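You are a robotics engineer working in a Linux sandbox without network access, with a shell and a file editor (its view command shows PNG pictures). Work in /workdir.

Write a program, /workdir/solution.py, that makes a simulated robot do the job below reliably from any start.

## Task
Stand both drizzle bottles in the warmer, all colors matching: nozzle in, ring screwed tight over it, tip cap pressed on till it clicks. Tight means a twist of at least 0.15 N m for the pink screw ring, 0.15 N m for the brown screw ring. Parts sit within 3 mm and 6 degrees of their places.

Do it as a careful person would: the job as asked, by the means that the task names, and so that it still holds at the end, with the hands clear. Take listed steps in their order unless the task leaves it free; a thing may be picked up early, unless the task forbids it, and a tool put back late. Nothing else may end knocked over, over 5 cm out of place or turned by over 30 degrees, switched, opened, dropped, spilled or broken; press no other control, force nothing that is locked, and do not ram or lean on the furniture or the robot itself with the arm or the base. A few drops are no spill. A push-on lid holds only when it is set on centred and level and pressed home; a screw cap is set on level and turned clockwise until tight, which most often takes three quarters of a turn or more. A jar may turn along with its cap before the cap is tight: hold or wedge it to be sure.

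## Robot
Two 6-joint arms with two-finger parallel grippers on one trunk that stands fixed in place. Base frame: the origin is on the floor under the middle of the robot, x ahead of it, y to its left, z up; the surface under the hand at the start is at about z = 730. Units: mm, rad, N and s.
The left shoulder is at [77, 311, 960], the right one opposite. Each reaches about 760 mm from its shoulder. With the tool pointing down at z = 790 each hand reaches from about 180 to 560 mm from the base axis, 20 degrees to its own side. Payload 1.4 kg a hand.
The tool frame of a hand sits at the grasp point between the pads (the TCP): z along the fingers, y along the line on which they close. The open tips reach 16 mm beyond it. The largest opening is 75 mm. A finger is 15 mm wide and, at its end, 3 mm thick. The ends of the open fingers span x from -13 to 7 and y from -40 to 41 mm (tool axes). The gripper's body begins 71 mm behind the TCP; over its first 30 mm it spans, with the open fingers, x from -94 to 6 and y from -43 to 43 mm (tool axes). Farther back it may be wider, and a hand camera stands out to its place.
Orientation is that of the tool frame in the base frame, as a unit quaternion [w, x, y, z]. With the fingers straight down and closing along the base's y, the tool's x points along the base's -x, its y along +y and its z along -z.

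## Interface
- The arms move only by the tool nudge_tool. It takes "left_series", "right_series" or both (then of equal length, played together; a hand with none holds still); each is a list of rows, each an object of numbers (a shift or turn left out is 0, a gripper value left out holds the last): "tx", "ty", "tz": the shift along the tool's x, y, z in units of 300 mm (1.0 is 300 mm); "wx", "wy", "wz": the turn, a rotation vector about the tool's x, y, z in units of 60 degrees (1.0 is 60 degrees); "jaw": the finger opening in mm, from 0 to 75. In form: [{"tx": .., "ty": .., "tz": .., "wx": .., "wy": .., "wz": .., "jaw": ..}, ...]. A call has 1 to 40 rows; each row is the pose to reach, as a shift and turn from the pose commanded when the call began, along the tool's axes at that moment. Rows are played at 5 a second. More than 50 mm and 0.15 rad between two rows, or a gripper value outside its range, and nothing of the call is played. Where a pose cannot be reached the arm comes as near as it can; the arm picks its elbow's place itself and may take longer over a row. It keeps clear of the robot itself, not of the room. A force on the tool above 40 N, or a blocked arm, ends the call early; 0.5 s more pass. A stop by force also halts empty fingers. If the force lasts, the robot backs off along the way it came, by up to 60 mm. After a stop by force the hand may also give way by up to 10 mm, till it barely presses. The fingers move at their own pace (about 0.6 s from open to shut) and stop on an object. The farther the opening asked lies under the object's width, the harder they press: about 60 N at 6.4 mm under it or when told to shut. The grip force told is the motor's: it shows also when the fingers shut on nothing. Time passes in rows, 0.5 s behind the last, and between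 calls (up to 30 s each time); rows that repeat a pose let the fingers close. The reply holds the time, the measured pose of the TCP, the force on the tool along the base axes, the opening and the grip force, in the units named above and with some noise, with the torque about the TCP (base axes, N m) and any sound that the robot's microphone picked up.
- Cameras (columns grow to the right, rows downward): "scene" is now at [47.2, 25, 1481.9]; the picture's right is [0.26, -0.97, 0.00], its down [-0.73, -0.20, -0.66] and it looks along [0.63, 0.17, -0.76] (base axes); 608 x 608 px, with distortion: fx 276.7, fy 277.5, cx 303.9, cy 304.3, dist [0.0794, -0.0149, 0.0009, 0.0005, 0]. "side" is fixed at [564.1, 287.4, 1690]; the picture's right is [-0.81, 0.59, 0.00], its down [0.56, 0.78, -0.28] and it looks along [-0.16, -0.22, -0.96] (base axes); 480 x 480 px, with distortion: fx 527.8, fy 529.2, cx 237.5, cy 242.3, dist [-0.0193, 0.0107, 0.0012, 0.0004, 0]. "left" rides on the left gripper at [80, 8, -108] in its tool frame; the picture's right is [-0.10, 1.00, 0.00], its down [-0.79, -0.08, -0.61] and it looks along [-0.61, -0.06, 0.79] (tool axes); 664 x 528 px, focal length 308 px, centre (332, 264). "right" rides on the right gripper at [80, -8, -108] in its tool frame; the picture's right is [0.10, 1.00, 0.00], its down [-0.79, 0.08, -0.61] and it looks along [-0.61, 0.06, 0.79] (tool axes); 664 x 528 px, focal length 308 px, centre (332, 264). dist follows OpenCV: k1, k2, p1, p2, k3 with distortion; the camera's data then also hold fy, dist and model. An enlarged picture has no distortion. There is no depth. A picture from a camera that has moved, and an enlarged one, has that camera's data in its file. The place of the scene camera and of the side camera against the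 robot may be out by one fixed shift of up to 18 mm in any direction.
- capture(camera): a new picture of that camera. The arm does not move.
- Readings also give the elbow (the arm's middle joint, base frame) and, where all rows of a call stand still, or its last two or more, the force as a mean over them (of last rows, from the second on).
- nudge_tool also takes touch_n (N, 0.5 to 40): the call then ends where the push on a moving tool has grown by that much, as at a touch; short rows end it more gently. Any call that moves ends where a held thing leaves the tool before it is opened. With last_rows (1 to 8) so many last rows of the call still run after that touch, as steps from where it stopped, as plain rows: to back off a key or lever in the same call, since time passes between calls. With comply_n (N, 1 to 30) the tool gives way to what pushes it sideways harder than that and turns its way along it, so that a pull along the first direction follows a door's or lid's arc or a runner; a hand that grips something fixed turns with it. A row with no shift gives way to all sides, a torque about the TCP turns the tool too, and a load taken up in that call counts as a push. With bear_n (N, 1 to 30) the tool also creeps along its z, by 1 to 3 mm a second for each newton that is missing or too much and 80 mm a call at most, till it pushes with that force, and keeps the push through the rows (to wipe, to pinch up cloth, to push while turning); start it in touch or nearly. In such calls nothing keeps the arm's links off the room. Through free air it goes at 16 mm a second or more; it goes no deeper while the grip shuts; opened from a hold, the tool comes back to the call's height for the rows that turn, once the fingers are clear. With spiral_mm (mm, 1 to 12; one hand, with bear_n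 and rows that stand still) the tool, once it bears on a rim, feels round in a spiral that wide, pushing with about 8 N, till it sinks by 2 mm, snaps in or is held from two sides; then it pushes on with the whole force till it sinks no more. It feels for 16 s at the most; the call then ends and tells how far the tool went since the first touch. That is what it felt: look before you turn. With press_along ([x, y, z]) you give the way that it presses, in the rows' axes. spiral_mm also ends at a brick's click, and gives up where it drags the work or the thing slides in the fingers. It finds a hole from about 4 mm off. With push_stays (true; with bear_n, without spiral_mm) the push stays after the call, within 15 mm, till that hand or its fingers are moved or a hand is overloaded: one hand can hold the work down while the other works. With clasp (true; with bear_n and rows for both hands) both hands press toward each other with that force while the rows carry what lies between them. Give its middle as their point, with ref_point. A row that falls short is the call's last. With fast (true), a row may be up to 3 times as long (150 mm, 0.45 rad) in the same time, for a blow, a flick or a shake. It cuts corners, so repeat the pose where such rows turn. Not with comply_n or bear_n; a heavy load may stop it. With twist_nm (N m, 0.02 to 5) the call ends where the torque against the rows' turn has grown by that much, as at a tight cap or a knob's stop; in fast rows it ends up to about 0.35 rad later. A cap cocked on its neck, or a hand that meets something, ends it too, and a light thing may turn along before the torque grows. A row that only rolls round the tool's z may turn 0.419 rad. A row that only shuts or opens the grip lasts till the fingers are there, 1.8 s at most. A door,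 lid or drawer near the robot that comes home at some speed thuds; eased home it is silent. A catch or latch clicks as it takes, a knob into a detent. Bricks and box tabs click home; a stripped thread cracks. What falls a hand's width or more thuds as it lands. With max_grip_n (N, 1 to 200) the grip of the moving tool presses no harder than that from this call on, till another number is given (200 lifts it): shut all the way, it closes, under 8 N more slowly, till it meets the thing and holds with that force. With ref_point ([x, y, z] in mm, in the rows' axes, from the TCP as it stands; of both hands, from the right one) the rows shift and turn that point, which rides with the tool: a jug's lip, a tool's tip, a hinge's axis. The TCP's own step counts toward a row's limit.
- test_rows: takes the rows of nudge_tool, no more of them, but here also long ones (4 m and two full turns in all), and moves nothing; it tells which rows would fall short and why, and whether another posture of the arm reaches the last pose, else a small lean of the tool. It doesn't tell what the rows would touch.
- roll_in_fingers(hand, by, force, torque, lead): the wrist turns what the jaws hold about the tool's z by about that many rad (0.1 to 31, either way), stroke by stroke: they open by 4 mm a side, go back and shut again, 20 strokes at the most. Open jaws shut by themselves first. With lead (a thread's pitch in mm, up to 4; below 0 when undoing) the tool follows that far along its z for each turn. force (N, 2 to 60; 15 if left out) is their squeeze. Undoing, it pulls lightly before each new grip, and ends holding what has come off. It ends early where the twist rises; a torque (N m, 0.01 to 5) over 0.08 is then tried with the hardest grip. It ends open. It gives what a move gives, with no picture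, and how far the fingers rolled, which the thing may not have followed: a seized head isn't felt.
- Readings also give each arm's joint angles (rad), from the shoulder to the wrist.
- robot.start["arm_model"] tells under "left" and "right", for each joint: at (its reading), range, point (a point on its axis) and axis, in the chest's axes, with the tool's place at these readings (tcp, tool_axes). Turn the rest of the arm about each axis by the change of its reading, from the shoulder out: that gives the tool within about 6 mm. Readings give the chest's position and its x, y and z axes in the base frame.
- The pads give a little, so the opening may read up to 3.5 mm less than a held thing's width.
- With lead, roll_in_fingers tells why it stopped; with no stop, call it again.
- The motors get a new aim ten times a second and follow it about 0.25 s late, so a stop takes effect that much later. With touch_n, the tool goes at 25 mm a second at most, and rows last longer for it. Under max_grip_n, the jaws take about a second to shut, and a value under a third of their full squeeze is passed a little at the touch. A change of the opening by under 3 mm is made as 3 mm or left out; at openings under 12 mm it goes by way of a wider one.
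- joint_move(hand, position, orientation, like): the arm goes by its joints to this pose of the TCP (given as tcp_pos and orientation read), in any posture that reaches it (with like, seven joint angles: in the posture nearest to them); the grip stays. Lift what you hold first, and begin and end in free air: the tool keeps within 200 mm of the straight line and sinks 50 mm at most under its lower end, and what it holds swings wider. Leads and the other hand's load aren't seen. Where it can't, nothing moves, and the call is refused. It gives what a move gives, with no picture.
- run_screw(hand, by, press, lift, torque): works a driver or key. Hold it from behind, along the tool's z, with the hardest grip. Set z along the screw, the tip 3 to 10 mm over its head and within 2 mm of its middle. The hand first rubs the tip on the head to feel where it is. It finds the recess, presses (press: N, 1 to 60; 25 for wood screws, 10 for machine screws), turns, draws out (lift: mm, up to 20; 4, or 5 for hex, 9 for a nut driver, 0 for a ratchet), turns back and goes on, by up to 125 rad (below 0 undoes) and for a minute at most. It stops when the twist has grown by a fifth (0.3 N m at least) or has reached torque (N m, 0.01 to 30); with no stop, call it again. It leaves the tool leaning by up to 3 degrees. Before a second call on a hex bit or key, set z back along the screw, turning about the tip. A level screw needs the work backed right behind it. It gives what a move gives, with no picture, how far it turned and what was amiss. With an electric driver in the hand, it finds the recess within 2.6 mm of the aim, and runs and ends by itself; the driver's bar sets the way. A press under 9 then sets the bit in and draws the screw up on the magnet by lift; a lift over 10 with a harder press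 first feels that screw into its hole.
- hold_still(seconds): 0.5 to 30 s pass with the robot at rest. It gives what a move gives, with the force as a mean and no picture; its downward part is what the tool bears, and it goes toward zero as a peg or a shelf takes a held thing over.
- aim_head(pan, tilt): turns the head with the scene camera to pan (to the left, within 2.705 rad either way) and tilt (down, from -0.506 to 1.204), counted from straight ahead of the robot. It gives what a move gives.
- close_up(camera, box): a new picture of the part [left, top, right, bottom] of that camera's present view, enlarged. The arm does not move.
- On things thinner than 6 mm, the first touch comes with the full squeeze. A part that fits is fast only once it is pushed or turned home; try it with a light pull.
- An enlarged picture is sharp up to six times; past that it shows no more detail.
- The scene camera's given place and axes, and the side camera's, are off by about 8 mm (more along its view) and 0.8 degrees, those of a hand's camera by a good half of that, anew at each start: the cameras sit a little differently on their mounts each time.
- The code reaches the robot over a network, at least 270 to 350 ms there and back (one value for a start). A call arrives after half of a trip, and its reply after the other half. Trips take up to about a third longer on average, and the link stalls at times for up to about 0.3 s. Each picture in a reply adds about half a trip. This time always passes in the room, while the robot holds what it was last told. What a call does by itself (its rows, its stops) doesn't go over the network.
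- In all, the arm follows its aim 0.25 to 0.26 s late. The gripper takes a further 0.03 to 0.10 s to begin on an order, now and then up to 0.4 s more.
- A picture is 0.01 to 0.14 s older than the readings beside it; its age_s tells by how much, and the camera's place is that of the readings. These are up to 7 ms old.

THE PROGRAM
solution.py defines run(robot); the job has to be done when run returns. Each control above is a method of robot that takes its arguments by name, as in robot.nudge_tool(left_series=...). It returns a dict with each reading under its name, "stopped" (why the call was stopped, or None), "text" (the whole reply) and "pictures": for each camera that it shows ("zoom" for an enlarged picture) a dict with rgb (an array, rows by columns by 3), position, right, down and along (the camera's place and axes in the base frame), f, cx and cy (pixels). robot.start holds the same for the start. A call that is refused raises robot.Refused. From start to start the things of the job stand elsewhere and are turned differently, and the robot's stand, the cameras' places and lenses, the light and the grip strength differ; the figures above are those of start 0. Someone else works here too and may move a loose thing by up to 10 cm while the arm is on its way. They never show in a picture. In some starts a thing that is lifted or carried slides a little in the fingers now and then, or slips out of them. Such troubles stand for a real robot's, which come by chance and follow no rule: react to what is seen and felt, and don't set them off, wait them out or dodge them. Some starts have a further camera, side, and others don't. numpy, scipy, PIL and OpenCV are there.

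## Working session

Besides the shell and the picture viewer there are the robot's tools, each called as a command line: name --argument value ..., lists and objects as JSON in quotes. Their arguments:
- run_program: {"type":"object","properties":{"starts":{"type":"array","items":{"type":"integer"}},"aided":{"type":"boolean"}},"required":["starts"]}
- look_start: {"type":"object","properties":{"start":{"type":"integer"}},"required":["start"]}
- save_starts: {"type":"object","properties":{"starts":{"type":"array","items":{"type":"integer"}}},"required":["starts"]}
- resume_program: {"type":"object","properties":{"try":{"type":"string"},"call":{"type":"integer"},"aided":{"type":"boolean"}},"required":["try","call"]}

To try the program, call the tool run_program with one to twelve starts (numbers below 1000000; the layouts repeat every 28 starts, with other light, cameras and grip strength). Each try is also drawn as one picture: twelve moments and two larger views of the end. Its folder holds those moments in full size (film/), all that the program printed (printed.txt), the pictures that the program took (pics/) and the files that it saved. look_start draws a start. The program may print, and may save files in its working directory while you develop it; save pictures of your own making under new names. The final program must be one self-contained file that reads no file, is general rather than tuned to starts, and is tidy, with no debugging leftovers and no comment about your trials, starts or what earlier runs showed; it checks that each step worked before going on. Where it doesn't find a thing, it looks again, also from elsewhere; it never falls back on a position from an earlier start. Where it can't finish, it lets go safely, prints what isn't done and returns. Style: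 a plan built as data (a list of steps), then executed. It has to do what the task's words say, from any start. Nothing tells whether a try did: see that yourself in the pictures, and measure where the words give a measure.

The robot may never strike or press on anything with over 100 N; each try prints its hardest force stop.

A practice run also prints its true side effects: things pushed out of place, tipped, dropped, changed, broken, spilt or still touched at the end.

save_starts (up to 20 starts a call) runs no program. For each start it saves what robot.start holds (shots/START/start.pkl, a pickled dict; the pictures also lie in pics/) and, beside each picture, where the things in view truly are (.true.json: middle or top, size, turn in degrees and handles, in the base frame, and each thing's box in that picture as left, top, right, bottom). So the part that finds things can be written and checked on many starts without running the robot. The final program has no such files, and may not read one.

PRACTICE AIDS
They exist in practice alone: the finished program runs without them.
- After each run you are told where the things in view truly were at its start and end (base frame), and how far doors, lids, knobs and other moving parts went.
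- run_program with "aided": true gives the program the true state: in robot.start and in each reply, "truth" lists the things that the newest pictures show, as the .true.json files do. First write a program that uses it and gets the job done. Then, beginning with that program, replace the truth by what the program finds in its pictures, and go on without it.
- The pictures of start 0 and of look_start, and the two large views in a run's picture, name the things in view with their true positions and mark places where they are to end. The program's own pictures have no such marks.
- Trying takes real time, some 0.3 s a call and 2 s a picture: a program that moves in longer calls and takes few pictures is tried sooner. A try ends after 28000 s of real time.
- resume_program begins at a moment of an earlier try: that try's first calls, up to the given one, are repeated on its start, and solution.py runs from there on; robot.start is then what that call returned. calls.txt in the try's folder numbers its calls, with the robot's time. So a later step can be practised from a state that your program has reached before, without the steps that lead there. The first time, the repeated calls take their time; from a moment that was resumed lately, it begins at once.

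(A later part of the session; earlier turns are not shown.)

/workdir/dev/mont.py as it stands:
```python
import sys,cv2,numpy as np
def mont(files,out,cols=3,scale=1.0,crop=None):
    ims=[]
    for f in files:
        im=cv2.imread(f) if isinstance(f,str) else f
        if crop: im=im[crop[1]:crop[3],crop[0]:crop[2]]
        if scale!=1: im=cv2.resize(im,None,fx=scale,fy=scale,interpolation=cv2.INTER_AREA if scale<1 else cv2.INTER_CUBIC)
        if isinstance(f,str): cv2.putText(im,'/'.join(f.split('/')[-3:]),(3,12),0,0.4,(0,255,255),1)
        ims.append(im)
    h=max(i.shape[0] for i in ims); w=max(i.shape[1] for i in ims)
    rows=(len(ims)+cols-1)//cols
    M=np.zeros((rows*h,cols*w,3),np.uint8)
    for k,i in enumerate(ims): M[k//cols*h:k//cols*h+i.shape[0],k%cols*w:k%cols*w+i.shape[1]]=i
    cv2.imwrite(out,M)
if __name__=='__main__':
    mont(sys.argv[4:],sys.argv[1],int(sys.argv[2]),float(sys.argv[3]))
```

run_program --starts '[19,5,10,22,21,27]' --aided true

```text
start 19: the program ran to its end; ended at 1364 s after 603 calls; force stops 0; side effects: none; picture: runs/026_start19/film.png
truly, at the start (base frame, mm): bottle warmer middle [489.0, 122.0, 752.0], turned -69.0 degrees; pink drizzle bottle middle [507.0, 323.0, 788.0], turned -84.0 degrees; pink nozzle middle [521.0, -63.0, 755.0], turned 93.0 degrees; brown drizzle bottle middle [504.0, 403.0, 788.0], turned -84.0 degrees; brown nozzle middle [465.0, -127.0, 755.0], turned 93.0 degrees; pink screw ring middle [468.0, -187.0, 742.0], turned 93.0 degrees; pink tip cap middle [527.0, -123.0, 745.0], turned 93.0 degrees; brown screw ring middle [461.0, -67.0, 742.0], turned 93.0 degrees; brown tip cap middle [528.0, -183.0, 745.0], turned 93.0 degrees; bottle tray middle [503.0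, 363.0, 735.0], turned -84.0 degrees; nozzle tray middle [495.0, -125.0, 735.0], turned -87.0 degrees
truly, at the end (base frame, mm): bottle warmer middle [489.0, 122.0, 752.0], turned -69.0 degrees; pink drizzle bottle middle [474.0, 163.0, 792.0], turned -69.0 degrees; pink nozzle middle [475.0, 164.0, 860.0], turned -46.0 degrees; brown drizzle bottle middle [504.0, 79.0, 792.0], turned -159.0 degrees; brown nozzle middle [505.0, 80.0, 860.0], turned 153.0 degrees; pink screw ring middle [537.0, 25.0, 738.0], turned 142.0 degrees; pink tip cap middle [559.0, -98.0, 745.0], turned 106.0 degrees; brown screw ring middle [347.0, -12.0, 749.0], turned -59.0 degrees; brown tip cap middle [575.0, -155.0, 745.0], turned 107.0 degrees; bottle tray middle [503.0, 363.0, 735.0], turned -84.0 degrees
Setback (put the brown nozzle in its bottle): the brown nozzle has slipped out of the fingers
Setback (put the brown nozzle in its bottle): the brown nozzle is not where it was
Setback (put the pink nozzle in its bottle): the pink nozzle has slipped out of the fingers
Setback (screw the brown ring tight): the brown ring has slipped out of the fingers
Setback (screw the brown ring tight): the brown ring has slipped out of the fingers
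Setback (screw the brown ring tight): the brown ring is not where it was
Setback (screw the brown ring tight): the brown ring is not where it was
Setback (screw the brown ring tight): the brown ring is not where it was
Setback (screw the pink ring tight): the pink ring has slipped out of the fingers
Setback (screw the pink ring tight): the pink ring is not seen from the left hand
Setback (screw the pink ring tight): the pink ring is not seen from the left hand
Setback (screw the pink ring tight): the pink ring is not seen from the left hand
Setback (screw the pink ring tight): the pink ring is not seen from the left hand
Setback (screw the brown ring tight): the brown ring is not where it was
Setback (screw the brown ring tight): the brown ring is not where it was
Setback (screw the brown ring tight): the brown ring is not where it was
Setback (screw the brown ring tight): the brown ring is not where it was
Setback (screw the brown ring tight): the brown ring is not where it was
Setback (screw the pink ring tight): the pink ring is not seen from the left hand
Setback (screw the pink ring tight): the pink ring is not seen from the left hand
Setback (screw the pink ring tight): the pink ring is not seen from the left hand
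Setback (screw the pink ring tight): the pink ring is not seen from the left hand
Setback (screw the pink ring tight): the pink ring is not seen from the left hand
Not done: screw the brown ring tight; screw the pink ring tight; press the brown cap on; press the pink cap on

start 5: the program ran to its end; ended at 1363 s after 559 calls; force stops 0; side effects: none; picture: runs/026_start5/film.png
truly, at the start (base frame, mm): bottle warmer middle [476.0, 122.0, 752.0], turned 162.0 degrees; pink drizzle bottle middle [502.0, 349.0, 788.0], turned -68.0 degrees; pink nozzle middle [515.0, -20.0, 755.0], turned 95.0 degrees; brown drizzle bottle middle [476.0, 424.0, 788.0], turned -68.0 degrees; brown nozzle middle [460.0, -85.0, 755.0], turned 95.0 degrees; pink screw ring middle [465.0, -145.0, 742.0], turned 95.0 degrees; pink tip cap middle [522.0, -80.0, 745.0], turned 95.0 degrees; brown screw ring middle [455.0, -25.0, 742.0], turned 95.0 degrees; brown tip cap middle [525.0, -140.0, 745.0], turned 95.0 degrees; nozzle tray middle [490.0, -83.0, 735.0], turned -85.0 degrees; bottle tray middle [486.0, 386.0, 735.0], turned -68.0 degrees
truly, at the end (base frame, mm): bottle warmer middle [476.0, 122.0, 752.0], turned 162.0 degrees; pink drizzle bottle middle [519.0, 107.0, 792.0], turned -110.0 degrees; pink nozzle middle [518.0, 108.0, 860.0], turned 114.0 degrees; brown drizzle bottle middle [434.0, 136.0, 792.0], turned -108.0 degrees; brown nozzle middle [443.0, 29.0, 744.0], turned 176.0 degrees; pink screw ring middle [519.0, 107.0, 844.0], turned 90.0 degrees; pink tip cap middle [518.0, 108.0, 876.0], turned 115.0 degrees; brown screw ring middle [456.0, -28.0, 742.0], turned 94.0 degrees; brown tip cap middle [525.0, -142.0, 745.0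], turned 94.0 degrees; bottle tray middle [486.0, 386.0, 735.0], turned -68.0 degrees; nozzle tray middle [491.0, -86.0, 735.0], turned -86.0 degrees
Setback (put the pink nozzle in its bottle): the pink nozzle has slipped out of the fingers
Setback (put the brown nozzle in its bottle): the brown nozzle has slipped out of the fingers
Setback (put the brown nozzle in its bottle): the brown nozzle is not seen from the left hand
Setback (put the brown nozzle in its bottle): the brown nozzle is not seen from the left hand
Setback (put the brown nozzle in its bottle): the brown nozzle is not seen from the left hand
Setback (put the brown nozzle in its bottle): the brown nozzle is not seen from the left hand
Setback (screw the pink ring tight): the pink ring has slipped out of the fingers
Setback (press the pink cap on): the pink cap has slipped out of the fingers
Setback (press the pink cap on): the pink cap is not seen from the left hand
Setback (put the brown nozzle in its bottle): not found: brown nozzle
Setback (put the brown nozzle in its bottle): the brown nozzle is not seen from the left hand
Setback (put the brown nozzle in its bottle): the brown nozzle is not seen from the left hand
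Setback (put the brown nozzle in its bottle): the brown nozzle is not seen from the left hand
Setback (put the brown nozzle in its bottle): the brown nozzle is not seen from the left hand
Not done: put the brown nozzle in its bottle; screw the brown ring tight; press the brown cap on

start 10: the program ran to its end; ended at 2324 s after 1054 calls; force stops 0; side effects: none; picture: runs/026_start10/film.png
truly, at the start (base frame, mm): bottle warmer middle [498.0, 191.0, 752.0], turned -179.0 degrees; pink drizzle bottle middle [514.0, 378.0, 788.0], turned -79.0 degrees; pink nozzle middle [539.0, -24.0, 755.0], turned 100.0 degrees; brown drizzle bottle middle [504.0, 458.0, 788.0], turned -79.0 degrees; brown nozzle middle [491.0, -94.0, 755.0], turned 100.0 degrees; pink screw ring middle [501.0, -153.0, 742.0], turned 100.0 degrees; pink tip cap middle [552.0, -83.0, 745.0], turned 100.0 degrees; brown screw ring middle [480.0, -35.0, 742.0], turned 100.0 degrees; brown tip cap middle [560.0, -142.0, 745.0], turned 100.0 degrees; nozzle tray middle [520.0, -89.0, 735.0], turned -80.0 degrees
truly, at the end (base frame, mm): bottle warmer middle [498.0, 191.0, 752.0], turned -179.0 degrees; pink drizzle bottle middle [544.0, 191.0, 792.0], turned -89.0 degrees; pink nozzle middle [544.0, 192.0, 860.0], turned 128.0 degrees; brown drizzle bottle middle [454.0, 190.0, 792.0], turned -90.0 degrees; brown nozzle middle [453.0, 190.0, 860.0], turned 117.0 degrees; pink screw ring middle [612.0, 173.0, 738.0], turned -132.0 degrees; pink tip cap middle [552.0, -83.0, 745.0], turned 100.0 degrees; brown screw ring middle [454.0, 190.0, 844.0], turned 16.0 degrees; brown tip cap middle [453.0, 190.0, 876.0], turned -58.0 degrees; bottle tray middle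 [507.0, 417.0, 735.0], turned -79.0 degrees; nozzle tray middle [520.0, -89.0, 735.0], turned -80.0 degrees
Setback (put the pink nozzle in its bottle): the pink nozzle has slipped out of the fingers
Setback (put the brown nozzle in its bottle): the brown nozzle has slipped out of the fingers
Setback (screw the pink ring tight): the pink ring has slipped out of the fingers
Setback (screw the pink ring tight): not found: pink ring
Setback (screw the pink ring tight): not found: pink ring
Setback (screw the pink ring tight): not found: pink ring
Setback (screw the pink ring tight): not found: pink ring
Setback (screw the brown ring tight): the brown ring has slipped out of the fingers
Setback (press the brown cap on): the brown cap has slipped out of the fingers
Setback (screw the pink ring tight): not found: pink ring
Setback (screw the pink ring tight): not found: pink ring
Setback (screw the pink ring tight): not found: pink ring
Setback (screw the pink ring tight): not found: pink ring
Setback (screw the pink ring tight): the pink ring is not seen from the left hand
Not done: screw the pink ring tight; press the pink cap on

start 22: the program ran to its end; ended at 1872 s after 866 calls; force stops 0; side effects: none; picture: runs/026_start22/film.png
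truly, at the start (base frame, mm): bottle warmer middle [503.0, 149.0, 752.0], turned -60.0 degrees; pink drizzle bottle middle [532.0, 336.0, 788.0], turned -87.0 degrees; pink nozzle middle [522.0, -37.0, 755.0], turned 96.0 degrees; brown drizzle bottle middle [532.0, 416.0, 788.0], turned -87.0 degrees; brown nozzle middle [468.0, -103.0, 755.0], turned 96.0 degrees; pink screw ring middle [474.0, -162.0, 742.0], turned 96.0 degrees; pink tip cap middle [530.0, -97.0, 745.0], turned 96.0 degrees; brown screw ring middle [463.0, -43.0, 742.0], turned 96.0 degrees; brown tip cap middle [534.0, -156.0, 745.0], turned 96.0 degrees; nozzle tray middle [498.0, -100.0, 735.0], turned -84.0 degrees; bottle tray middle [530.0, 376.0, 735.0], turned -87.0 degrees
truly, at the end (base frame, mm): bottle warmer middle [503.0, 149.0, 752.0], turned -60.0 degrees; pink drizzle bottle middle [480.0, 188.0, 792.0], turned -152.0 degrees; pink nozzle middle [480.0, 188.0, 860.0], turned -169.0 degrees; brown drizzle bottle middle [525.0, 110.0, 792.0], turned -152.0 degrees; brown nozzle middle [525.0, 110.0, 860.0], turned 140.0 degrees; pink screw ring middle [480.0, 188.0, 844.0], turned -9.0 degrees; pink tip cap middle [480.0, 188.0, 876.0], turned 80.0 degrees; brown screw ring middle [525.0, 110.0, 844.0], turned 96.0 degrees; brown tip cap middle [737.0, -258.0, 739.0], turned 38.0 degrees; bottle tray middle [530.0, 376.0, 735.0], turned -87.0 degrees; nozzle tray middle [499.0, -100.0, 735.0], turned -85.0 degrees
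Setback (put the brown nozzle in its bottle): the brown nozzle has slipped out of the fingers
Setback (put the brown nozzle in its bottle): the left hand cannot get at the brown nozzle
Setback (put the brown nozzle in its bottle): the left hand cannot get at the brown nozzle
Setback (put the brown nozzle in its bottle): the left hand cannot get at the brown nozzle
Setback (put the brown nozzle in its bottle): the left hand cannot get at the brown nozzle
Setback (put the pink nozzle in its bottle): the pink nozzle has slipped out of the fingers
Setback (screw the pink ring tight): the pink ring has slipped out of the fingers
Setback (screw the pink ring tight): the pink ring is not where it was
Setback (screw the pink ring tight): the pink ring is not where it was
Setback (press the pink cap on): the pink cap has slipped out of the fingers
Setback (screw the brown ring tight): the brown ring has slipped out of the fingers
Setback (press the brown cap on): the brown cap has slipped out of the fingers
Setback (press the brown cap on): a place is out of the left arm's reach
Setback (press the brown cap on): the right hand cannot get at the brown cap
Setback (press the brown cap on): the right hand cannot get at the brown cap
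Setback (press the brown cap on): the right hand cannot get at the brown cap
Not done: press the brown cap on

start 21: the program ran to its end; ended at 1650 s after 631 calls; force stops 0; side effects: none; picture: runs/026_start21/film.png
truly, at the start (base frame, mm): bottle warmer middle [453.0, 176.0, 752.0], turned -150.0 degrees; pink drizzle bottle middle [503.0, 365.0, 788.0], turned -82.0 degrees; pink nozzle middle [525.0, -19.0, 755.0], turned 94.0 degrees; brown drizzle bottle middle [496.0, 445.0, 788.0], turned -82.0 degrees; brown nozzle middle [469.0, -82.0, 755.0], turned 94.0 degrees; pink screw ring middle [473.0, -142.0, 742.0], turned 94.0 degrees; pink tip cap middle [531.0, -78.0, 745.0], turned 94.0 degrees; brown screw ring middle [465.0, -23.0, 742.0], turned 94.0 degrees; brown tip cap middle [533.0, -138.0, 745.0], turned 94.0 degrees; nozzle tray middle [499.0, -80.0, 735.0], turned -86.0 degrees; bottle tray middle [497.0, 405.0, 735.0], turned -82.0 degrees
truly, at the end (base frame, mm): bottle warmer middle [453.0, 176.0, 752.0], turned -150.0 degrees; pink drizzle bottle middle [491.0, 199.0, 792.0], turned -61.0 degrees; pink nozzle middle [491.0, 199.0, 860.0], turned 117.0 degrees; brown drizzle bottle middle [414.0, 154.0, 792.0], turned -152.0 degrees; brown nozzle middle [414.0, 154.0, 860.0], turned 61.0 degrees; pink screw ring middle [491.0, 199.0, 844.0], turned 119.0 degrees; pink tip cap middle [491.0, 199.0, 876.0], turned 123.0 degrees; brown screw ring middle [414.0, 154.0, 844.0], turned 105.0 degrees; brown tip cap middle [414.0, 154.0, 876.0], turned 117.0 degrees; bottle tray middle [497.0, 405.0, 735.0], turned -82.0 degrees; nozzle tray middle [499.0, -80.0, 735.0], turned -86.0 degrees
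Setback (stand the brown bottle in its pocket): the cream warmer is not where it was
Setback (put the brown nozzle in its bottle): the brown nozzle is not where it was
Setback (screw the brown ring tight): the brown nozzle is not where it was
Setback (screw the brown ring tight): the cream warmer is not seen from the left hand
Setback (screw the brown ring tight): not found: cream warmer
Setback (screw the brown ring tight): the cream warmer is not seen from the left hand
Setback (screw the brown ring tight): the cream warmer is not seen from the left hand
Setback (press the pink cap on): the cream warmer is not seen from the left hand
All done.

start 27: the program ran to its end; ended at 1203 s after 512 calls; force stops 0; side effects: none; picture: runs/026_start27/film.png
truly, at the start (base frame, mm): bottle warmer middle [527.0, 154.0, 752.0], turned 86.0 degrees; pink drizzle bottle middle [465.0, 358.0, 788.0], turned -107.0 degrees; pink nozzle middle [537.0, 4.0, 755.0], turned 89.0 degrees; brown drizzle bottle middle [494.0, 433.0, 788.0], turned -107.0 degrees; brown nozzle middle [476.0, -56.0, 755.0], turned 89.0 degrees; pink screw ring middle [475.0, -116.0, 742.0], turned 89.0 degrees; pink tip cap middle [538.0, -56.0, 745.0], turned 89.0 degrees; brown screw ring middle [477.0, 4.0, 742.0], turned 89.0 degrees; brown tip cap middle [535.0, -116.0, 745.0], turned 89.0 degrees; nozzle tray middle [506.0, -56.0, 735.0], turned -91.0 degrees; bottle tray middle [477.0, 397.0, 735.0], turned -107.0 degrees
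truly, at the end (base frame, mm): bottle warmer middle [527.0, 154.0, 752.0], turned 86.0 degrees; pink drizzle bottle middle [524.0, 109.0, 792.0], turned -95.0 degrees; pink nozzle middle [524.0, 109.0, 860.0], turned 100.0 degrees; brown drizzle bottle middle [530.0, 198.0, 792.0], turned -95.0 degrees; brown nozzle middle [530.0, 199.0, 860.0], turned 106.0 degrees; pink screw ring middle [524.0, 109.0, 844.0], turned 102.0 degrees; pink tip cap middle [524.0, 109.0, 876.0], turned 104.0 degrees; brown screw ring middle [530.0, 198.0, 844.0], turned 102.0 degrees; brown tip cap middle [530.0, 199.0, 876.0], turned 117.0 degrees; bottle tray middle [477.0, 397.0, 735.0], turned -107.0 degrees; nozzle tray middle [506.0, -56.0, 735.0], turned -91.0 degrees
Setback (put the brown nozzle in its bottle): the brown bottle is not where it was
Setback (press the brown cap on): the brown ring is not where it was
Setback (press the brown cap on): the cream warmer is not seen from the left hand
Setback (press the brown cap on): the cream warmer is not seen from the left hand
Setback (press the brown cap on): the labels on the warmer cannot be read
Setback (press the brown cap on): the labels on the warmer cannot be read
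All done.
```

```bash
cd /workdir && awk '/DROP brown ring/{f=1} f' runs/026_start19/dbg.txt | grep -v "kept\|settle" | cut -c1-170 | head -48
```

```text
329 DROP brown ring [462.3 -43.7 905.1]
330      ! nudge_tool  {'heard': 'thud'}
332 >>> Setback (screw the brown ring tight): the brown ring has slipped out of the fingers
338    fit brown ring (sight<locate) q=0.89 n=185 at [482.7  -9.6 743.9] moved [ 3.1  2.5 -5.1] [-0.   0.1  0. ] lean 179.9
338    fit brown ring (sight<locate) q=0.67 n=159 at [482.7  -9.6 727.8] moved [ 3.1  2.5 -5.2] [-0.2  0.3 -0. ] lean 0.3
338    locate right brown ring [482.7  -9.6 735.9] lean 180 true brown ring: [463.0, -7.0, 738.0] yaw -76.0 tilt 180 z [730.0, 746.0]
338    righting_grip right brown ring 4.0 tilt 42
340    fit brown ring (sight<follow_part) q=0.54 n=175 at [482.7  -8.  744.2] moved [0.  1.6 0.4] [ 0.1  0.  -0. ] lean 179.8
342    fit brown ring (sight<follow_part) q=0.56 n=165 at [482.9  -8.9 743.8] moved [ 0.2 -0.9 -0.4] [-0.  0.  0.] lean 179.8
344    fit brown ring (sight<follow_part) q=0.61 n=165 at [483.1  -8.9 744. ] moved [0.2 0.1 0.3] [ 0.  -0.1  0. ] lean 179.9
355    grasp right brown ring 34.6 27.4 tilt 44 askew 5 true brown ring: [477.0, 5.0, 742.0] yaw -50.0 tilt 168 z [729.0, 755.0]
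357    fit brown ring (sight_held<pick) q=0.35 n=128 at [478.2  -9.1 759.3] moved [-0.6  0.3  0.2] [ 1.9  3.8 -0. ] lean 174.8
357    fit brown ring (sight_held<pick) q=0.17 n=131 at [475.  -10.4 764.8] moved [-6.1 -1.7  6.3] [-3.5 20.5  0. ] lean 158.2
357    fit brown ring (sight_held<pick) q=0.17 n=137 at [489.2   3.3 760.9] moved [ 8.8 12.9  2.2] [ 2.9 15.5 -0. ] lean 163.3
357    fit brown ring (sight_held<pick) q=0.29 n=133 at [488.9   3.6 760.4] moved [ 8.4 12.9  1.6] [ 0.9 15.7 -0. ] lean 163.2
358      ! nudge_tool stopped in row 4 (right hand): the held thing left the tool; the commanded pose is now the measured one {}
359 >>> Setback (screw the brown ring tight): the brown ring has slipped out of the fingers
365    fit brown ring (sight<locate) q=0.90 n=185 at [472.4   7.7 745.5] moved [ 1.6  1.4 -3.5] [-0.1  0.1  0. ] lean 179.9
365    fit brown ring (sight<locate) q=0.70 n=158 at [472.9   8.1 728.4] moved [ 2.1  1.9 -4.6] [-0.2  0.2 -0. ] lean 0.3
365    locate right brown ring [472.4   7.7 737.5] lean 180 true brown ring: [453.0, 11.0, 738.0] yaw -55.0 tilt 180 z [730.0, 746.0]
365    righting_grip right brown ring 4.2 tilt 42
367    fit brown ring (sight<follow_part) q=0.63 n=173 at [472.9   9.6 744.5] moved [ 0.5  2.  -1. ] [ 0.1 -0.   0. ] lean 179.9
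369    fit brown ring (sight<follow_part) q=0.73 n=164 at [473.5   9.  744.3] moved [ 0.7 -0.6 -0.1] [ 0.  -0.2 -0. ] lean 179.9
371    fit brown ring (sight<follow_part) q=0.73 n=164 at [473.9   8.4 744. ] moved [ 0.3 -0.6 -0.3] [-0.  0. -0.] lean 179.9
373    grasp right brown ring 38.0 27.2 tilt 42 askew 4 true brown ring: [452.0, 12.0, 738.0] yaw -55.0 tilt 180 z [730.0, 746.0]
375    fit brown ring (sight_held<pick) q=0.64 n=144 at [474.7   7.8 764.3] moved [ 0.2 -0.3  0.1] [ 0.1 -0.   0. ] lean 179.8
375    fit brown ring (sight_held<pick) q=0.64 n=144 at [474.7   7.8 764.3] moved [ 0.2 -0.3  0.1] [ 0.1 -0.   0. ] lean 179.8
375    fit brown ring (sight_held<pick) q=0.36 n=145 at [475.4  10.5 762. ] moved [ 0.3  1.6 -2.2] [-5.3  4.7 -0. ] lean 173.1
375    fit brown ring (sight_held<pick) q=0.64 n=144 at [474.7   7.8 764.3] moved [ 0.2 -0.3  0.1] [ 0.1 -0.   0. ] lean 179.8
378    fit brown ring (sight_held<set_down) q=0.82 n=142 at [340.7 -14.  794.4] moved [ 0.2 -0.2 -1.9] [-0.2 -0.2  0.1] lean 97.9
383    lower -0.3 of 14..-22 off [-0.7  1. ] F [-2.5 -1.4  3.9]
385    release right tips [330.4  -6.9 749.4]
391    fit brown ring (sight<locate) q=0.96 n=149 at [311.6 -15.7 751.6] moved [ 0.5 -0.4 -0.9] [ 0.1  0.1 -0.1] lean 89.9
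391    fit brown ring (sight<locate) q=0.74 n=169 at [298.3  -6.9 751.6] moved [ 0.5 -0.4 -1. ] [ 0.1  0.1 -0.1] lean 90.1
391    locate left brown ring [304.9 -11.2 751.6] lean 90 true brown ring: [316.0, -11.0, 750.0] yaw -123.0 tilt 90 z [727.0, 772.0]
391    righting_grip left brown ring 5.6 tilt -15
393    fit brown ring (sight<follow_part) q=0.91 n=145 at [308.9 -14.1 751.9] moved [-2.7  1.5  0.3] [0.2 0.4 0.1] lean 89.4
395    fit brown ring (sight<follow_part) q=0.87 n=145 at [309.4 -14.  751.6] moved [ 0.5  0.2 -0.3] [ 0. -0.  0.] lean 89.4
397    fit brown ring (sight<follow_part) q=0.92 n=145 at [310.6 -13.  751.9] moved [1.2 1.  0.3] [ 0.  -0.   0.2] lean 89.5
403    grasp left brown ring 37.2 28.9 tilt 16 askew 18 true brown ring: [316.0, -11.0, 749.0] yaw -123.0 tilt 90 z [725.0, 773.0]
405    fit brown ring (sight_held<pick) q=0.95 n=125 at [310.7 -12.3 770.1] moved [ 0.2  0.3 -0.7] [0.  0.1 0. ] lean 89.1
408    fit brown ring (sight_held<set_down) q=0.95 n=125 at [341.2  -6.2 791.5] moved [ 0.  0. -0.] [ 0. -0.  0.] lean 89.8
413    lower -0.8 of 14..-22 off [0.2 0. ] F [0.3 0.3 5.9]
415    release left tips [332.8 -11.  746. ]
422    fit brown ring (sight<locate) q=0.95 n=146 at [342.7  -7.6 750.6] moved [ 1.2 -0.1 -1.9] [-0.   0.1 -0. ] lean 89.9
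422    fit brown ring (sight<locate) q=0.68 n=166 at [329.1 -16.  750.6] moved [ 1.3 -0.1 -1.9] [-0.   0.1 -0. ] lean 90.1
422    locate left brown ring [335.9 -11.8 750.6] lean 90 true brown ring: [347.0, -12.0, 749.0] yaw -59.0 tilt 90 z [725.0, 773.0]
422    righting_grip left brown ring 4.1 tilt -38
```

```bash
cd /workdir && awk '/DROP pink ring/{f=1} f' runs/026_start19/dbg.txt | grep -v "kept\|settle" | cut -c1-170 | head -14; echo; awk '/DROP brown nozzle/{f=1} f' runs/026_start5/dbg.txt | grep -v "kept\|settle" | cut -c1-170 | head -14;  grep "END False" runs/026_start{19,5,10}/dbg.txt | cut -c1-150 | grep -v cap
```

```text
457 DROP pink ring [528.9  34.8 908.2]
458      ! nudge_tool  {'heard': 'thud'}
460 >>> Setback (screw the pink ring tight): the pink ring has slipped out of the fingers
470    survey pink ring[518.2  22.7]
472 >>> Setback (screw the pink ring tight): the pink ring is not seen from the left hand
481    survey pink ring[518.2  22.7]
483 >>> Setback (screw the pink ring tight): the pink ring is not seen from the left hand
492    survey pink ring[518.2  22.7]
494 >>> Setback (screw the pink ring tight): the pink ring is not seen from the left hand
503    survey pink ring[518.2  22.7]
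505 >>> Setback (screw the pink ring tight): the pink ring is not seen from the left hand
506 == END False true pink ring: [537.0, 25.0, 738.0] yaw 142.0 tilt 0 z [730.0, 746.0] offsets [ -0.   12.   -6.3  56.1  18.1 -16.8] [  0.1   6.8 -11.4 -63.2  29.5  29.2
506 == STEP 10 press the brown cap on t=1045
506 == END False true brown cap: [575.0, -155.0, 745.0] yaw 107.0 tilt 0 z [734.0, 755.0] offsets [ -0.   12.   -6.3  56.1  18.1 -16.8] [  0.1   6.8 -11.4 -63.2  29.5  29

158 DROP brown nozzle [468.6  29.  842.4]
159      ! nudge_tool  {'heard': 'thud'}
161 >>> Setback (put the brown nozzle in its bottle): the brown nozzle has slipped out of the fingers
171    survey brown nozzle[446.7  66. ]
174    fit brown nozzle (sight<locate) q=0.39 n=214 at [443.7  45.2 733.5] moved [ 0.3 -2.4 -3.1] [-1.7 -0.4 -0. ] lean 22.7
174    fit brown nozzle (sight<locate) q=0.37 n=215 at [443.7  45.2 733.5] moved [ 0.3 -2.4 -3.1] [-1.6 -0.4 -0. ] lean 22.8
174 >>> Setback (put the brown nozzle in its bottle): the brown nozzle is not seen from the left hand
183    survey brown nozzle[446.8  66.1]
186    fit brown nozzle (sight<locate) q=0.37 n=213 at [443.1  45.5 735.2] moved [ 0.1 -0.9 -1.1] [-2.6  0.6  0. ] lean 20.9
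186    fit brown nozzle (sight<locate) q=0.36 n=213 at [443.6  44.9 734.1] moved [ 0.2 -1.7 -2.4] [-2.2 -0.6 -0. ] lean 22.1
186 >>> Setback (put the brown nozzle in its bottle): the brown nozzle is not seen from the left hand
195    survey brown nozzle[446.8  66.1]
198    fit brown nozzle (sight<locate) q=0.32 n=211 at [443.9  43.4 732. ] moved [ 0.7 -2.8 -4.4] [-4.1 -0.1 -0. ] lean 20.9
198    fit brown nozzle (sight<locate) q=0.39 n=214 at [442.9  45.8 735.2] moved [ 0.  -1.2 -1.3] [-1.7  0.8  0. ] lean 21.7
runs/026_start19/dbg.txt:441 == END False true brown ring: [347.0, -12.0, 749.0] yaw -59.0 tilt 90 z [725.0, 773.0] offsets [  0.   11.2  -5.2  54.7  
runs/026_start19/dbg.txt:506 == END False true pink ring: [537.0, 25.0, 738.0] yaw 142.0 tilt 0 z [730.0, 746.0] offsets [ -0.   12.   -6.3  56.1  18.
runs/026_start19/dbg.txt:547 == END False true brown ring: [347.0, -12.0, 749.0] yaw -59.0 tilt 90 z [725.0, 773.0] offsets [ -0.   12.   -6.3  56.1  
runs/026_start19/dbg.txt:602 == END False true pink ring: [537.0, 25.0, 738.0] yaw 142.0 tilt 0 z [730.0, 746.0] offsets [ -0.   12.   -6.3  56.1  18.
runs/026_start5/dbg.txt:211 == END False true brown nozzle: [443.0, 30.0, 745.0] yaw 175.0 tilt 91 z [724.0, 766.0] offsets [  0.4  11.4  -6.8  18.4  
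runs/026_start5/dbg.txt:328 == END False true brown ring: [456.0, -28.0, 742.0] yaw 94.0 tilt 0 z [734.0, 750.0] offsets [  0.4  12.9  -8.   19.5  19.
runs/026_start5/dbg.txt:558 == END False true brown nozzle: [443.0, 29.0, 744.0] yaw 176.0 tilt 91 z [723.0, 766.0] offsets [  0.1  12.7  -8.1  20.5  
runs/026_start5/dbg.txt:558 == END False true brown ring: [456.0, -28.0, 742.0] yaw 94.0 tilt 0 z [734.0, 750.0] offsets [  0.1  12.7  -8.1  20.5  21.
runs/026_start10/dbg.txt:455 == END False true pink ring: [612.0, 173.0, 738.0] yaw -132.0 tilt 0 z [730.0, 746.0] offsets [ -0.3  12.9 -13.3  11.8  1
runs/026_start10/dbg.txt:1053 == END False true pink ring: [612.0, 173.0, 738.0] yaw -132.0 tilt 0 z [730.0, 746.0] offsets [ -0.1  13.  -14.8  13.5  
```

```bash
cd /workdir && awk '$1>=422 && $1<=441' runs/026_start19/dbg.txt | grep -v "kept\|settle" | cut -c1-170 | head -24; python3 dev/mont.py /tmp/m.png 4 0.5 $(ls runs/026_start19/fits/4[23]*brown_ring.jpg | head -4)
```

```text
422    fit brown ring (sight<locate) q=0.95 n=146 at [342.7  -7.6 750.6] moved [ 1.2 -0.1 -1.9] [-0.   0.1 -0. ] lean 89.9
422    fit brown ring (sight<locate) q=0.68 n=166 at [329.1 -16.  750.6] moved [ 1.3 -0.1 -1.9] [-0.   0.1 -0. ] lean 90.1
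422    locate left brown ring [335.9 -11.8 750.6] lean 90 true brown ring: [347.0, -12.0, 749.0] yaw -59.0 tilt 90 z [725.0, 773.0]
422    righting_grip left brown ring 4.1 tilt -38
424    fit brown ring (sight<follow_part) q=0.32 n=145 at [339.5  -7.5 751.6] moved [-3.3  0.1  0.8] [ 0.4 -0.6 -0.2] lean 90.7
424    fit brown ring (sight<follow_part) q=0.32 n=145 at [339.5  -7.6 751.5] moved [-3.2  0.1  0.7] [ 0.4 -0.6 -0.2] lean 90.7
424 >>> Setback (screw the brown ring tight): the brown ring is not where it was
430    fit brown ring (sight<locate) q=0.96 n=146 at [342.8  -7.6 750.8] moved [ 1.2 -0.2 -1.7] [-0.   0.   0.2] lean 90.0
430    fit brown ring (sight<locate) q=0.76 n=166 at [329.2 -15.9 750.7] moved [ 1.2 -0.2 -1.7] [ 0.  -0.   0.2] lean 90.0
430    locate left brown ring [336.  -11.8 750.8] lean 90 true brown ring: [347.0, -12.0, 749.0] yaw -59.0 tilt 90 z [725.0, 773.0]
430    righting_grip left brown ring 4.1 tilt -38
432    fit brown ring (sight<follow_part) q=0.37 n=123 at [339.4  -7.4 751.6] moved [-3.4  0.2  0.8] [ 0.4 -0.6 -0. ] lean 90.7
432    fit brown ring (sight<follow_part) q=0.36 n=94 at [339.4  -7.4 751.7] moved [-3.4  0.2  0.8] [ 0.4 -0.6 -0. ] lean 90.7
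432 >>> Setback (screw the brown ring tight): the brown ring is not where it was
438    fit brown ring (sight<locate) q=0.93 n=146 at [342.9  -7.6 750.8] moved [ 1.2 -0.2 -1.7] [-0.   0.   0.2] lean 90.0
438    fit brown ring (sight<locate) q=0.78 n=166 at [329.3 -15.9 750.7] moved [ 1.3 -0.2 -1.8] [-0.   0.   0.2] lean 90.0
438    locate left brown ring [336.  -11.7 750.8] lean 90 true brown ring: [347.0, -12.0, 749.0] yaw -59.0 tilt 90 z [725.0, 773.0]
438    righting_grip left brown ring 4.1 tilt -38
440    fit brown ring (sight<follow_part) q=0.17 n=145 at [339.7  -7.7 751. ] moved [-3.2 -0.1  0.1] [ 0.3 -0.6 -0. ] lean 90.6
440    fit brown ring (sight<follow_part) q=0.40 n=145 at [339.7  -7.7 750.9] moved [-3.2 -0.1  0.1] [ 0.3 -0.6 -0. ] lean 90.6
440 >>> Setback (screw the brown ring tight): the brown ring is not where it was
441 == END False true brown ring: [347.0, -12.0, 749.0] yaw -59.0 tilt 90 z [725.0, 773.0] offsets [  0.   11.2  -5.2  54.7  17.8 -16.7] [  0.1   6.8 -11.4 -63.2  29.5  2
441 == STEP 9 screw the pink ring tight t=880
441    best_grip left pink ring 5.6 tilt 35
```

View /tmp/m.png

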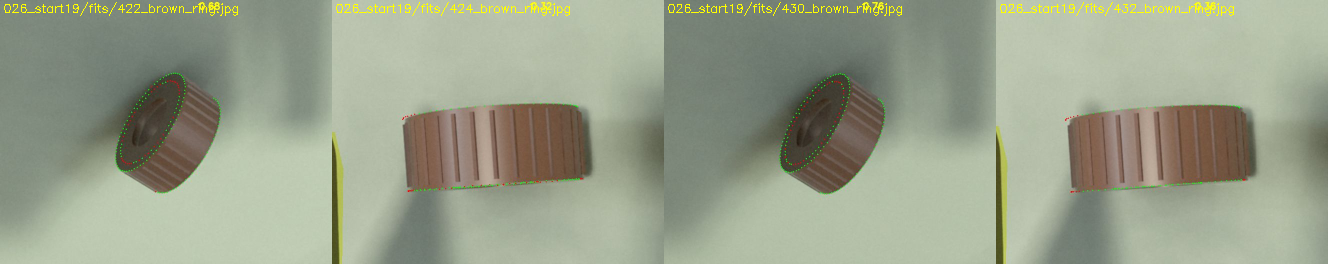

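```bash
cd /workdir && awk '/SHIFT \(40/{f=1} f' runs/026_start21/dbg.txt | grep -v "kept\|settle" | cut -c1-150 | head -24; echo; awk '/SHIFT \(-12/{f=1} f' runs/026_start27/dbg.txt | grep -v "kept\|settle" | cut -c1-150 | head -32
```

```text
293 >>> SHIFT (40, -45, 0)
295    fit brown nozzle (sight<aim_at_seat) q=0.04 n=158 at [450.1 101.9 837.7] moved [-6.4 -4.8 -0.7] [-0.2  0.   0. ] lean 0.2
295    fit brown nozzle (sight<aim_at_seat) q=0.11 n=163 at [450.9 100.5 832.2] moved [-6.2 -7.6 -6.3] [ 3.6 -1.3  0. ] lean 3.8
295 >>> Setback (screw the brown ring tight): the brown nozzle is not where it was
323    survey cream warmer[452.2 174.3]
325 >>> Setback (screw the brown ring tight): the cream warmer is not seen from the left hand
387 >>> Setback (screw the brown ring tight): not found: cream warmer
414    survey cream warmer[452.7 174.1]
416 >>> Setback (screw the brown ring tight): the cream warmer is not seen from the left hand
444    survey cream warmer[452.8 173.6]
446 >>> Setback (screw the brown ring tight): the cream warmer is not seen from the left hand
447 == END False true brown ring: [394.0, 251.0, 929.0] yaw 81.0 tilt 10 z [916.0, 941.0] offsets [ 0.1  9.  -5.6  7.7  2.9 31.2] [0. 0. 0. 0. 0. 0.]
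447 == STEP 10 press the pink cap on t=1167
461    survey cream warmer[438.4 154.1]
463 >>> Setback (press the pink cap on): the cream warmer is not seen from the left hand
467    fit cream warmer (sight<locate) q=0.69 n=235 at [453.1 174.5 729.8] moved [ 0.2  0.  -0.2] [ 0.2  0.2 -0. ] lean 0.3
467    locate left cream warmer [453.3 174.4 774.8] lean 0 true cream warmer: [453.0, 176.0, 752.0] yaw -150.0 tilt 0 z [730.0, 775.0]
469    fit cream warmer (sight<find_warmer) q=0.66 n=233 at [452.1 175.6 728.8] moved [-0.9  1.2 -1. ] [-0.2  0.1  0. ] lean 0.3
472    fit brown ring (sight_held<set_down) q=0.89 n=130 at [333.9 -11.9 776.5] moved [-0.3  0.3  0. ] [ 0. -0. -0.] lean 0.1
477    lower -0.1 of 14..-22 off [ 0.2 -0.1] F [-1.8  1.6  9.7]
479    release left tips [336.2 -11.5 734.3]
481    best_grip left pink cap 5.6 tilt 30
484    fit pink cap (sight<locate) q=0.88 n=138 at [531.6 -80.5 733.2] moved [-0.2  0.3  0.2] [-0.2 -0.1 -0. ] lean 0.3
484    locate left pink cap [531.5 -80.4 743.9] lean 0 true pink cap: [531.0, -78.0, 745.0] yaw 94.0 tilt 0 z [734.0, 755.0]

389 >>> SHIFT (-12, 9, 0)
391    fit brown ring (sight<aim_at_seat) q=0.17 n=113 at [516.7 203.3 832.1] moved [-1.1  0.1 -1. ] [ 0.5  1.  -0. ] lean 1.4
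391    fit brown ring (sight<aim_at_seat) q=0.29 n=37 at [531.4 196.9 822.5] moved [ 12.6  -6.2 -10.7] [-0.3 -6.7  0. ] lean 6.5
393    fit brown ring (sight<aim_at_seat) q=0.17 n=119 at [518.7 206.3 835.2] moved [0.1 3.  2. ] [ 1.  -4.7  0. ] lean 4.7
393    fit brown ring (sight<aim_at_seat) q=0.19 n=43 at [530.5 197.4 823.5] moved [12.1 -5.7 -9.6] [-0.  -3.2  0. ] lean 3.0
395    fit brown ring (sight<aim_at_seat) q=0.19 n=110 at [517.7 199.  831.5] moved [ 0.2 -4.3 -1.6] [ 0.9  2.6 -0. ] lean 3.0
395    fit brown ring (sight<aim_at_seat) q=0.21 n=51 at [525.1 196.  825.7] moved [ 7.2 -7.  -7.5] [-0.2 -0.4 -0. ] lean 0.2
395 >>> Setback (press the brown cap on): the brown ring is not where it was
404    survey cream warmer[519.4 147.8]
406 >>> Setback (press the brown cap on): the cream warmer is not seen from the left hand
415    survey cream warmer[519.4 147.8]
417 >>> Setback (press the brown cap on): the cream warmer is not seen from the left hand
426    survey cream warmer[519.4 147.8]
429    fit cream warmer (sight<locate) q=0.47 n=225 at [463.7 -25.1 762.7] moved [-2.7 -1.4 -0.8] [-0.  -0.8  0.9] lean 30.8
429    fit cream warmer (sight<locate) q=0.67 n=130 at [462.5 -22.  764.3] moved [-3.7  1.6  0.9] [ 0.1 -0.   0.3] lean 30.9
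429    locate left cream warmer [462.5 -45.  803. ] lean 31 true cream warmer: [527.0, 154.0, 752.0] yaw 86.0 tilt 0 z [730.0, 775.0]
431    fit cream warmer (sight<find_warmer) q=0.04 n=231 at [464.6 -16.2 765.2] moved [0.6 6.1 1.1] [-0.3  2.  -7.1] lean 30.5
431    fit cream warmer (sight<find_warmer) q=0.03 n=205 at [476.1 -18.  776.2] moved [13.7  8.  14. ] [-5.9 -0.7  1.6] lean 25.0
433    fit cream warmer (sight<find_warmer) q=0.00 n=83 at [470.6 -23.1 760.3] moved [ 7.7 -2.  -4.5] [ 1.3  0.2 -1.2] lean 32.2
433    fit cream warmer (sight<find_warmer) q=0.09 n=93 at [475.  -35.5 765.2] moved [11.6 -8.9  3.3] [-6.6  1.1 -4.5] lean 24.2
435    fit cream warmer (sight<find_warmer) q=0.10 n=252 at [457.8 -17.7 754.7] moved [-7.5  5.2 -9.2] [-1.3 -1.5 -4.3] lean 29.6
435    fit cream warmer (sight<find_warmer) q=0.12 n=270 at [456.1 -18.8 756.8] moved [-13.5   4.9  -7.2] [-2.  -7.7 -4.8] lean 30.1
435 >>> Setback (press the brown cap on): the labels on the warmer cannot be read
444    survey cream warmer[519.4 147.8]
447    fit cream warmer (sight<locate) q=0.67 n=227 at [463.1 -24.9 762.7] moved [-3.7 -2.  -0.8] [-0.1 -0.7 -0.3] lean 31.0
447    locate left cream warmer [462.8 -48.1 801.3] lean 31 true cream warmer: [527.0, 154.0, 752.0] yaw 86.0 tilt 0 z [730.0, 775.0]
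449    fit cream warmer (sight<find_warmer) q=0.03 n=209 at [468.6 -33.7 766.7] moved [ 5.  -9.3  3.7] [ 0.8  1.  -2.8] lean 31.8
449    fit cream warmer (sight<find_warmer) q=0.10 n=269 at [452.9 -13.5 755.7] moved [-11.8  12.9  -6.2] [-2.2 -3.1  1.6] lean 28.9
451    fit cream warmer (sight<find_warmer) q=-0.00 n=71 at [469.5 -27.9 768.3] moved [ 4.4 -3.9  4.9] [ 1.5 -1.  -3. ] lean 32.6
451    fit cream warmer (sight<find_warmer) q=0.04 n=92 at [473.1 -32.8 765.1] moved [10.5 -8.3  2.1] [ 0.8  3.  -3.6] lean 31.7
453    fit cream warmer (sight<find_warmer) q=0.08 n=254 at [457.3 -21.9 754.5] moved [-8.2  6.2 -6.6] [-4.5 -1.2 -4. ] lean 26.6
453    fit cream warmer (sight<find_warmer) q=0.11 n=273 at [457.3 -25.2 755.9] moved [-13.1   4.9  -4.8] [-7.  -7.9 -5. ] lean 25.7
```

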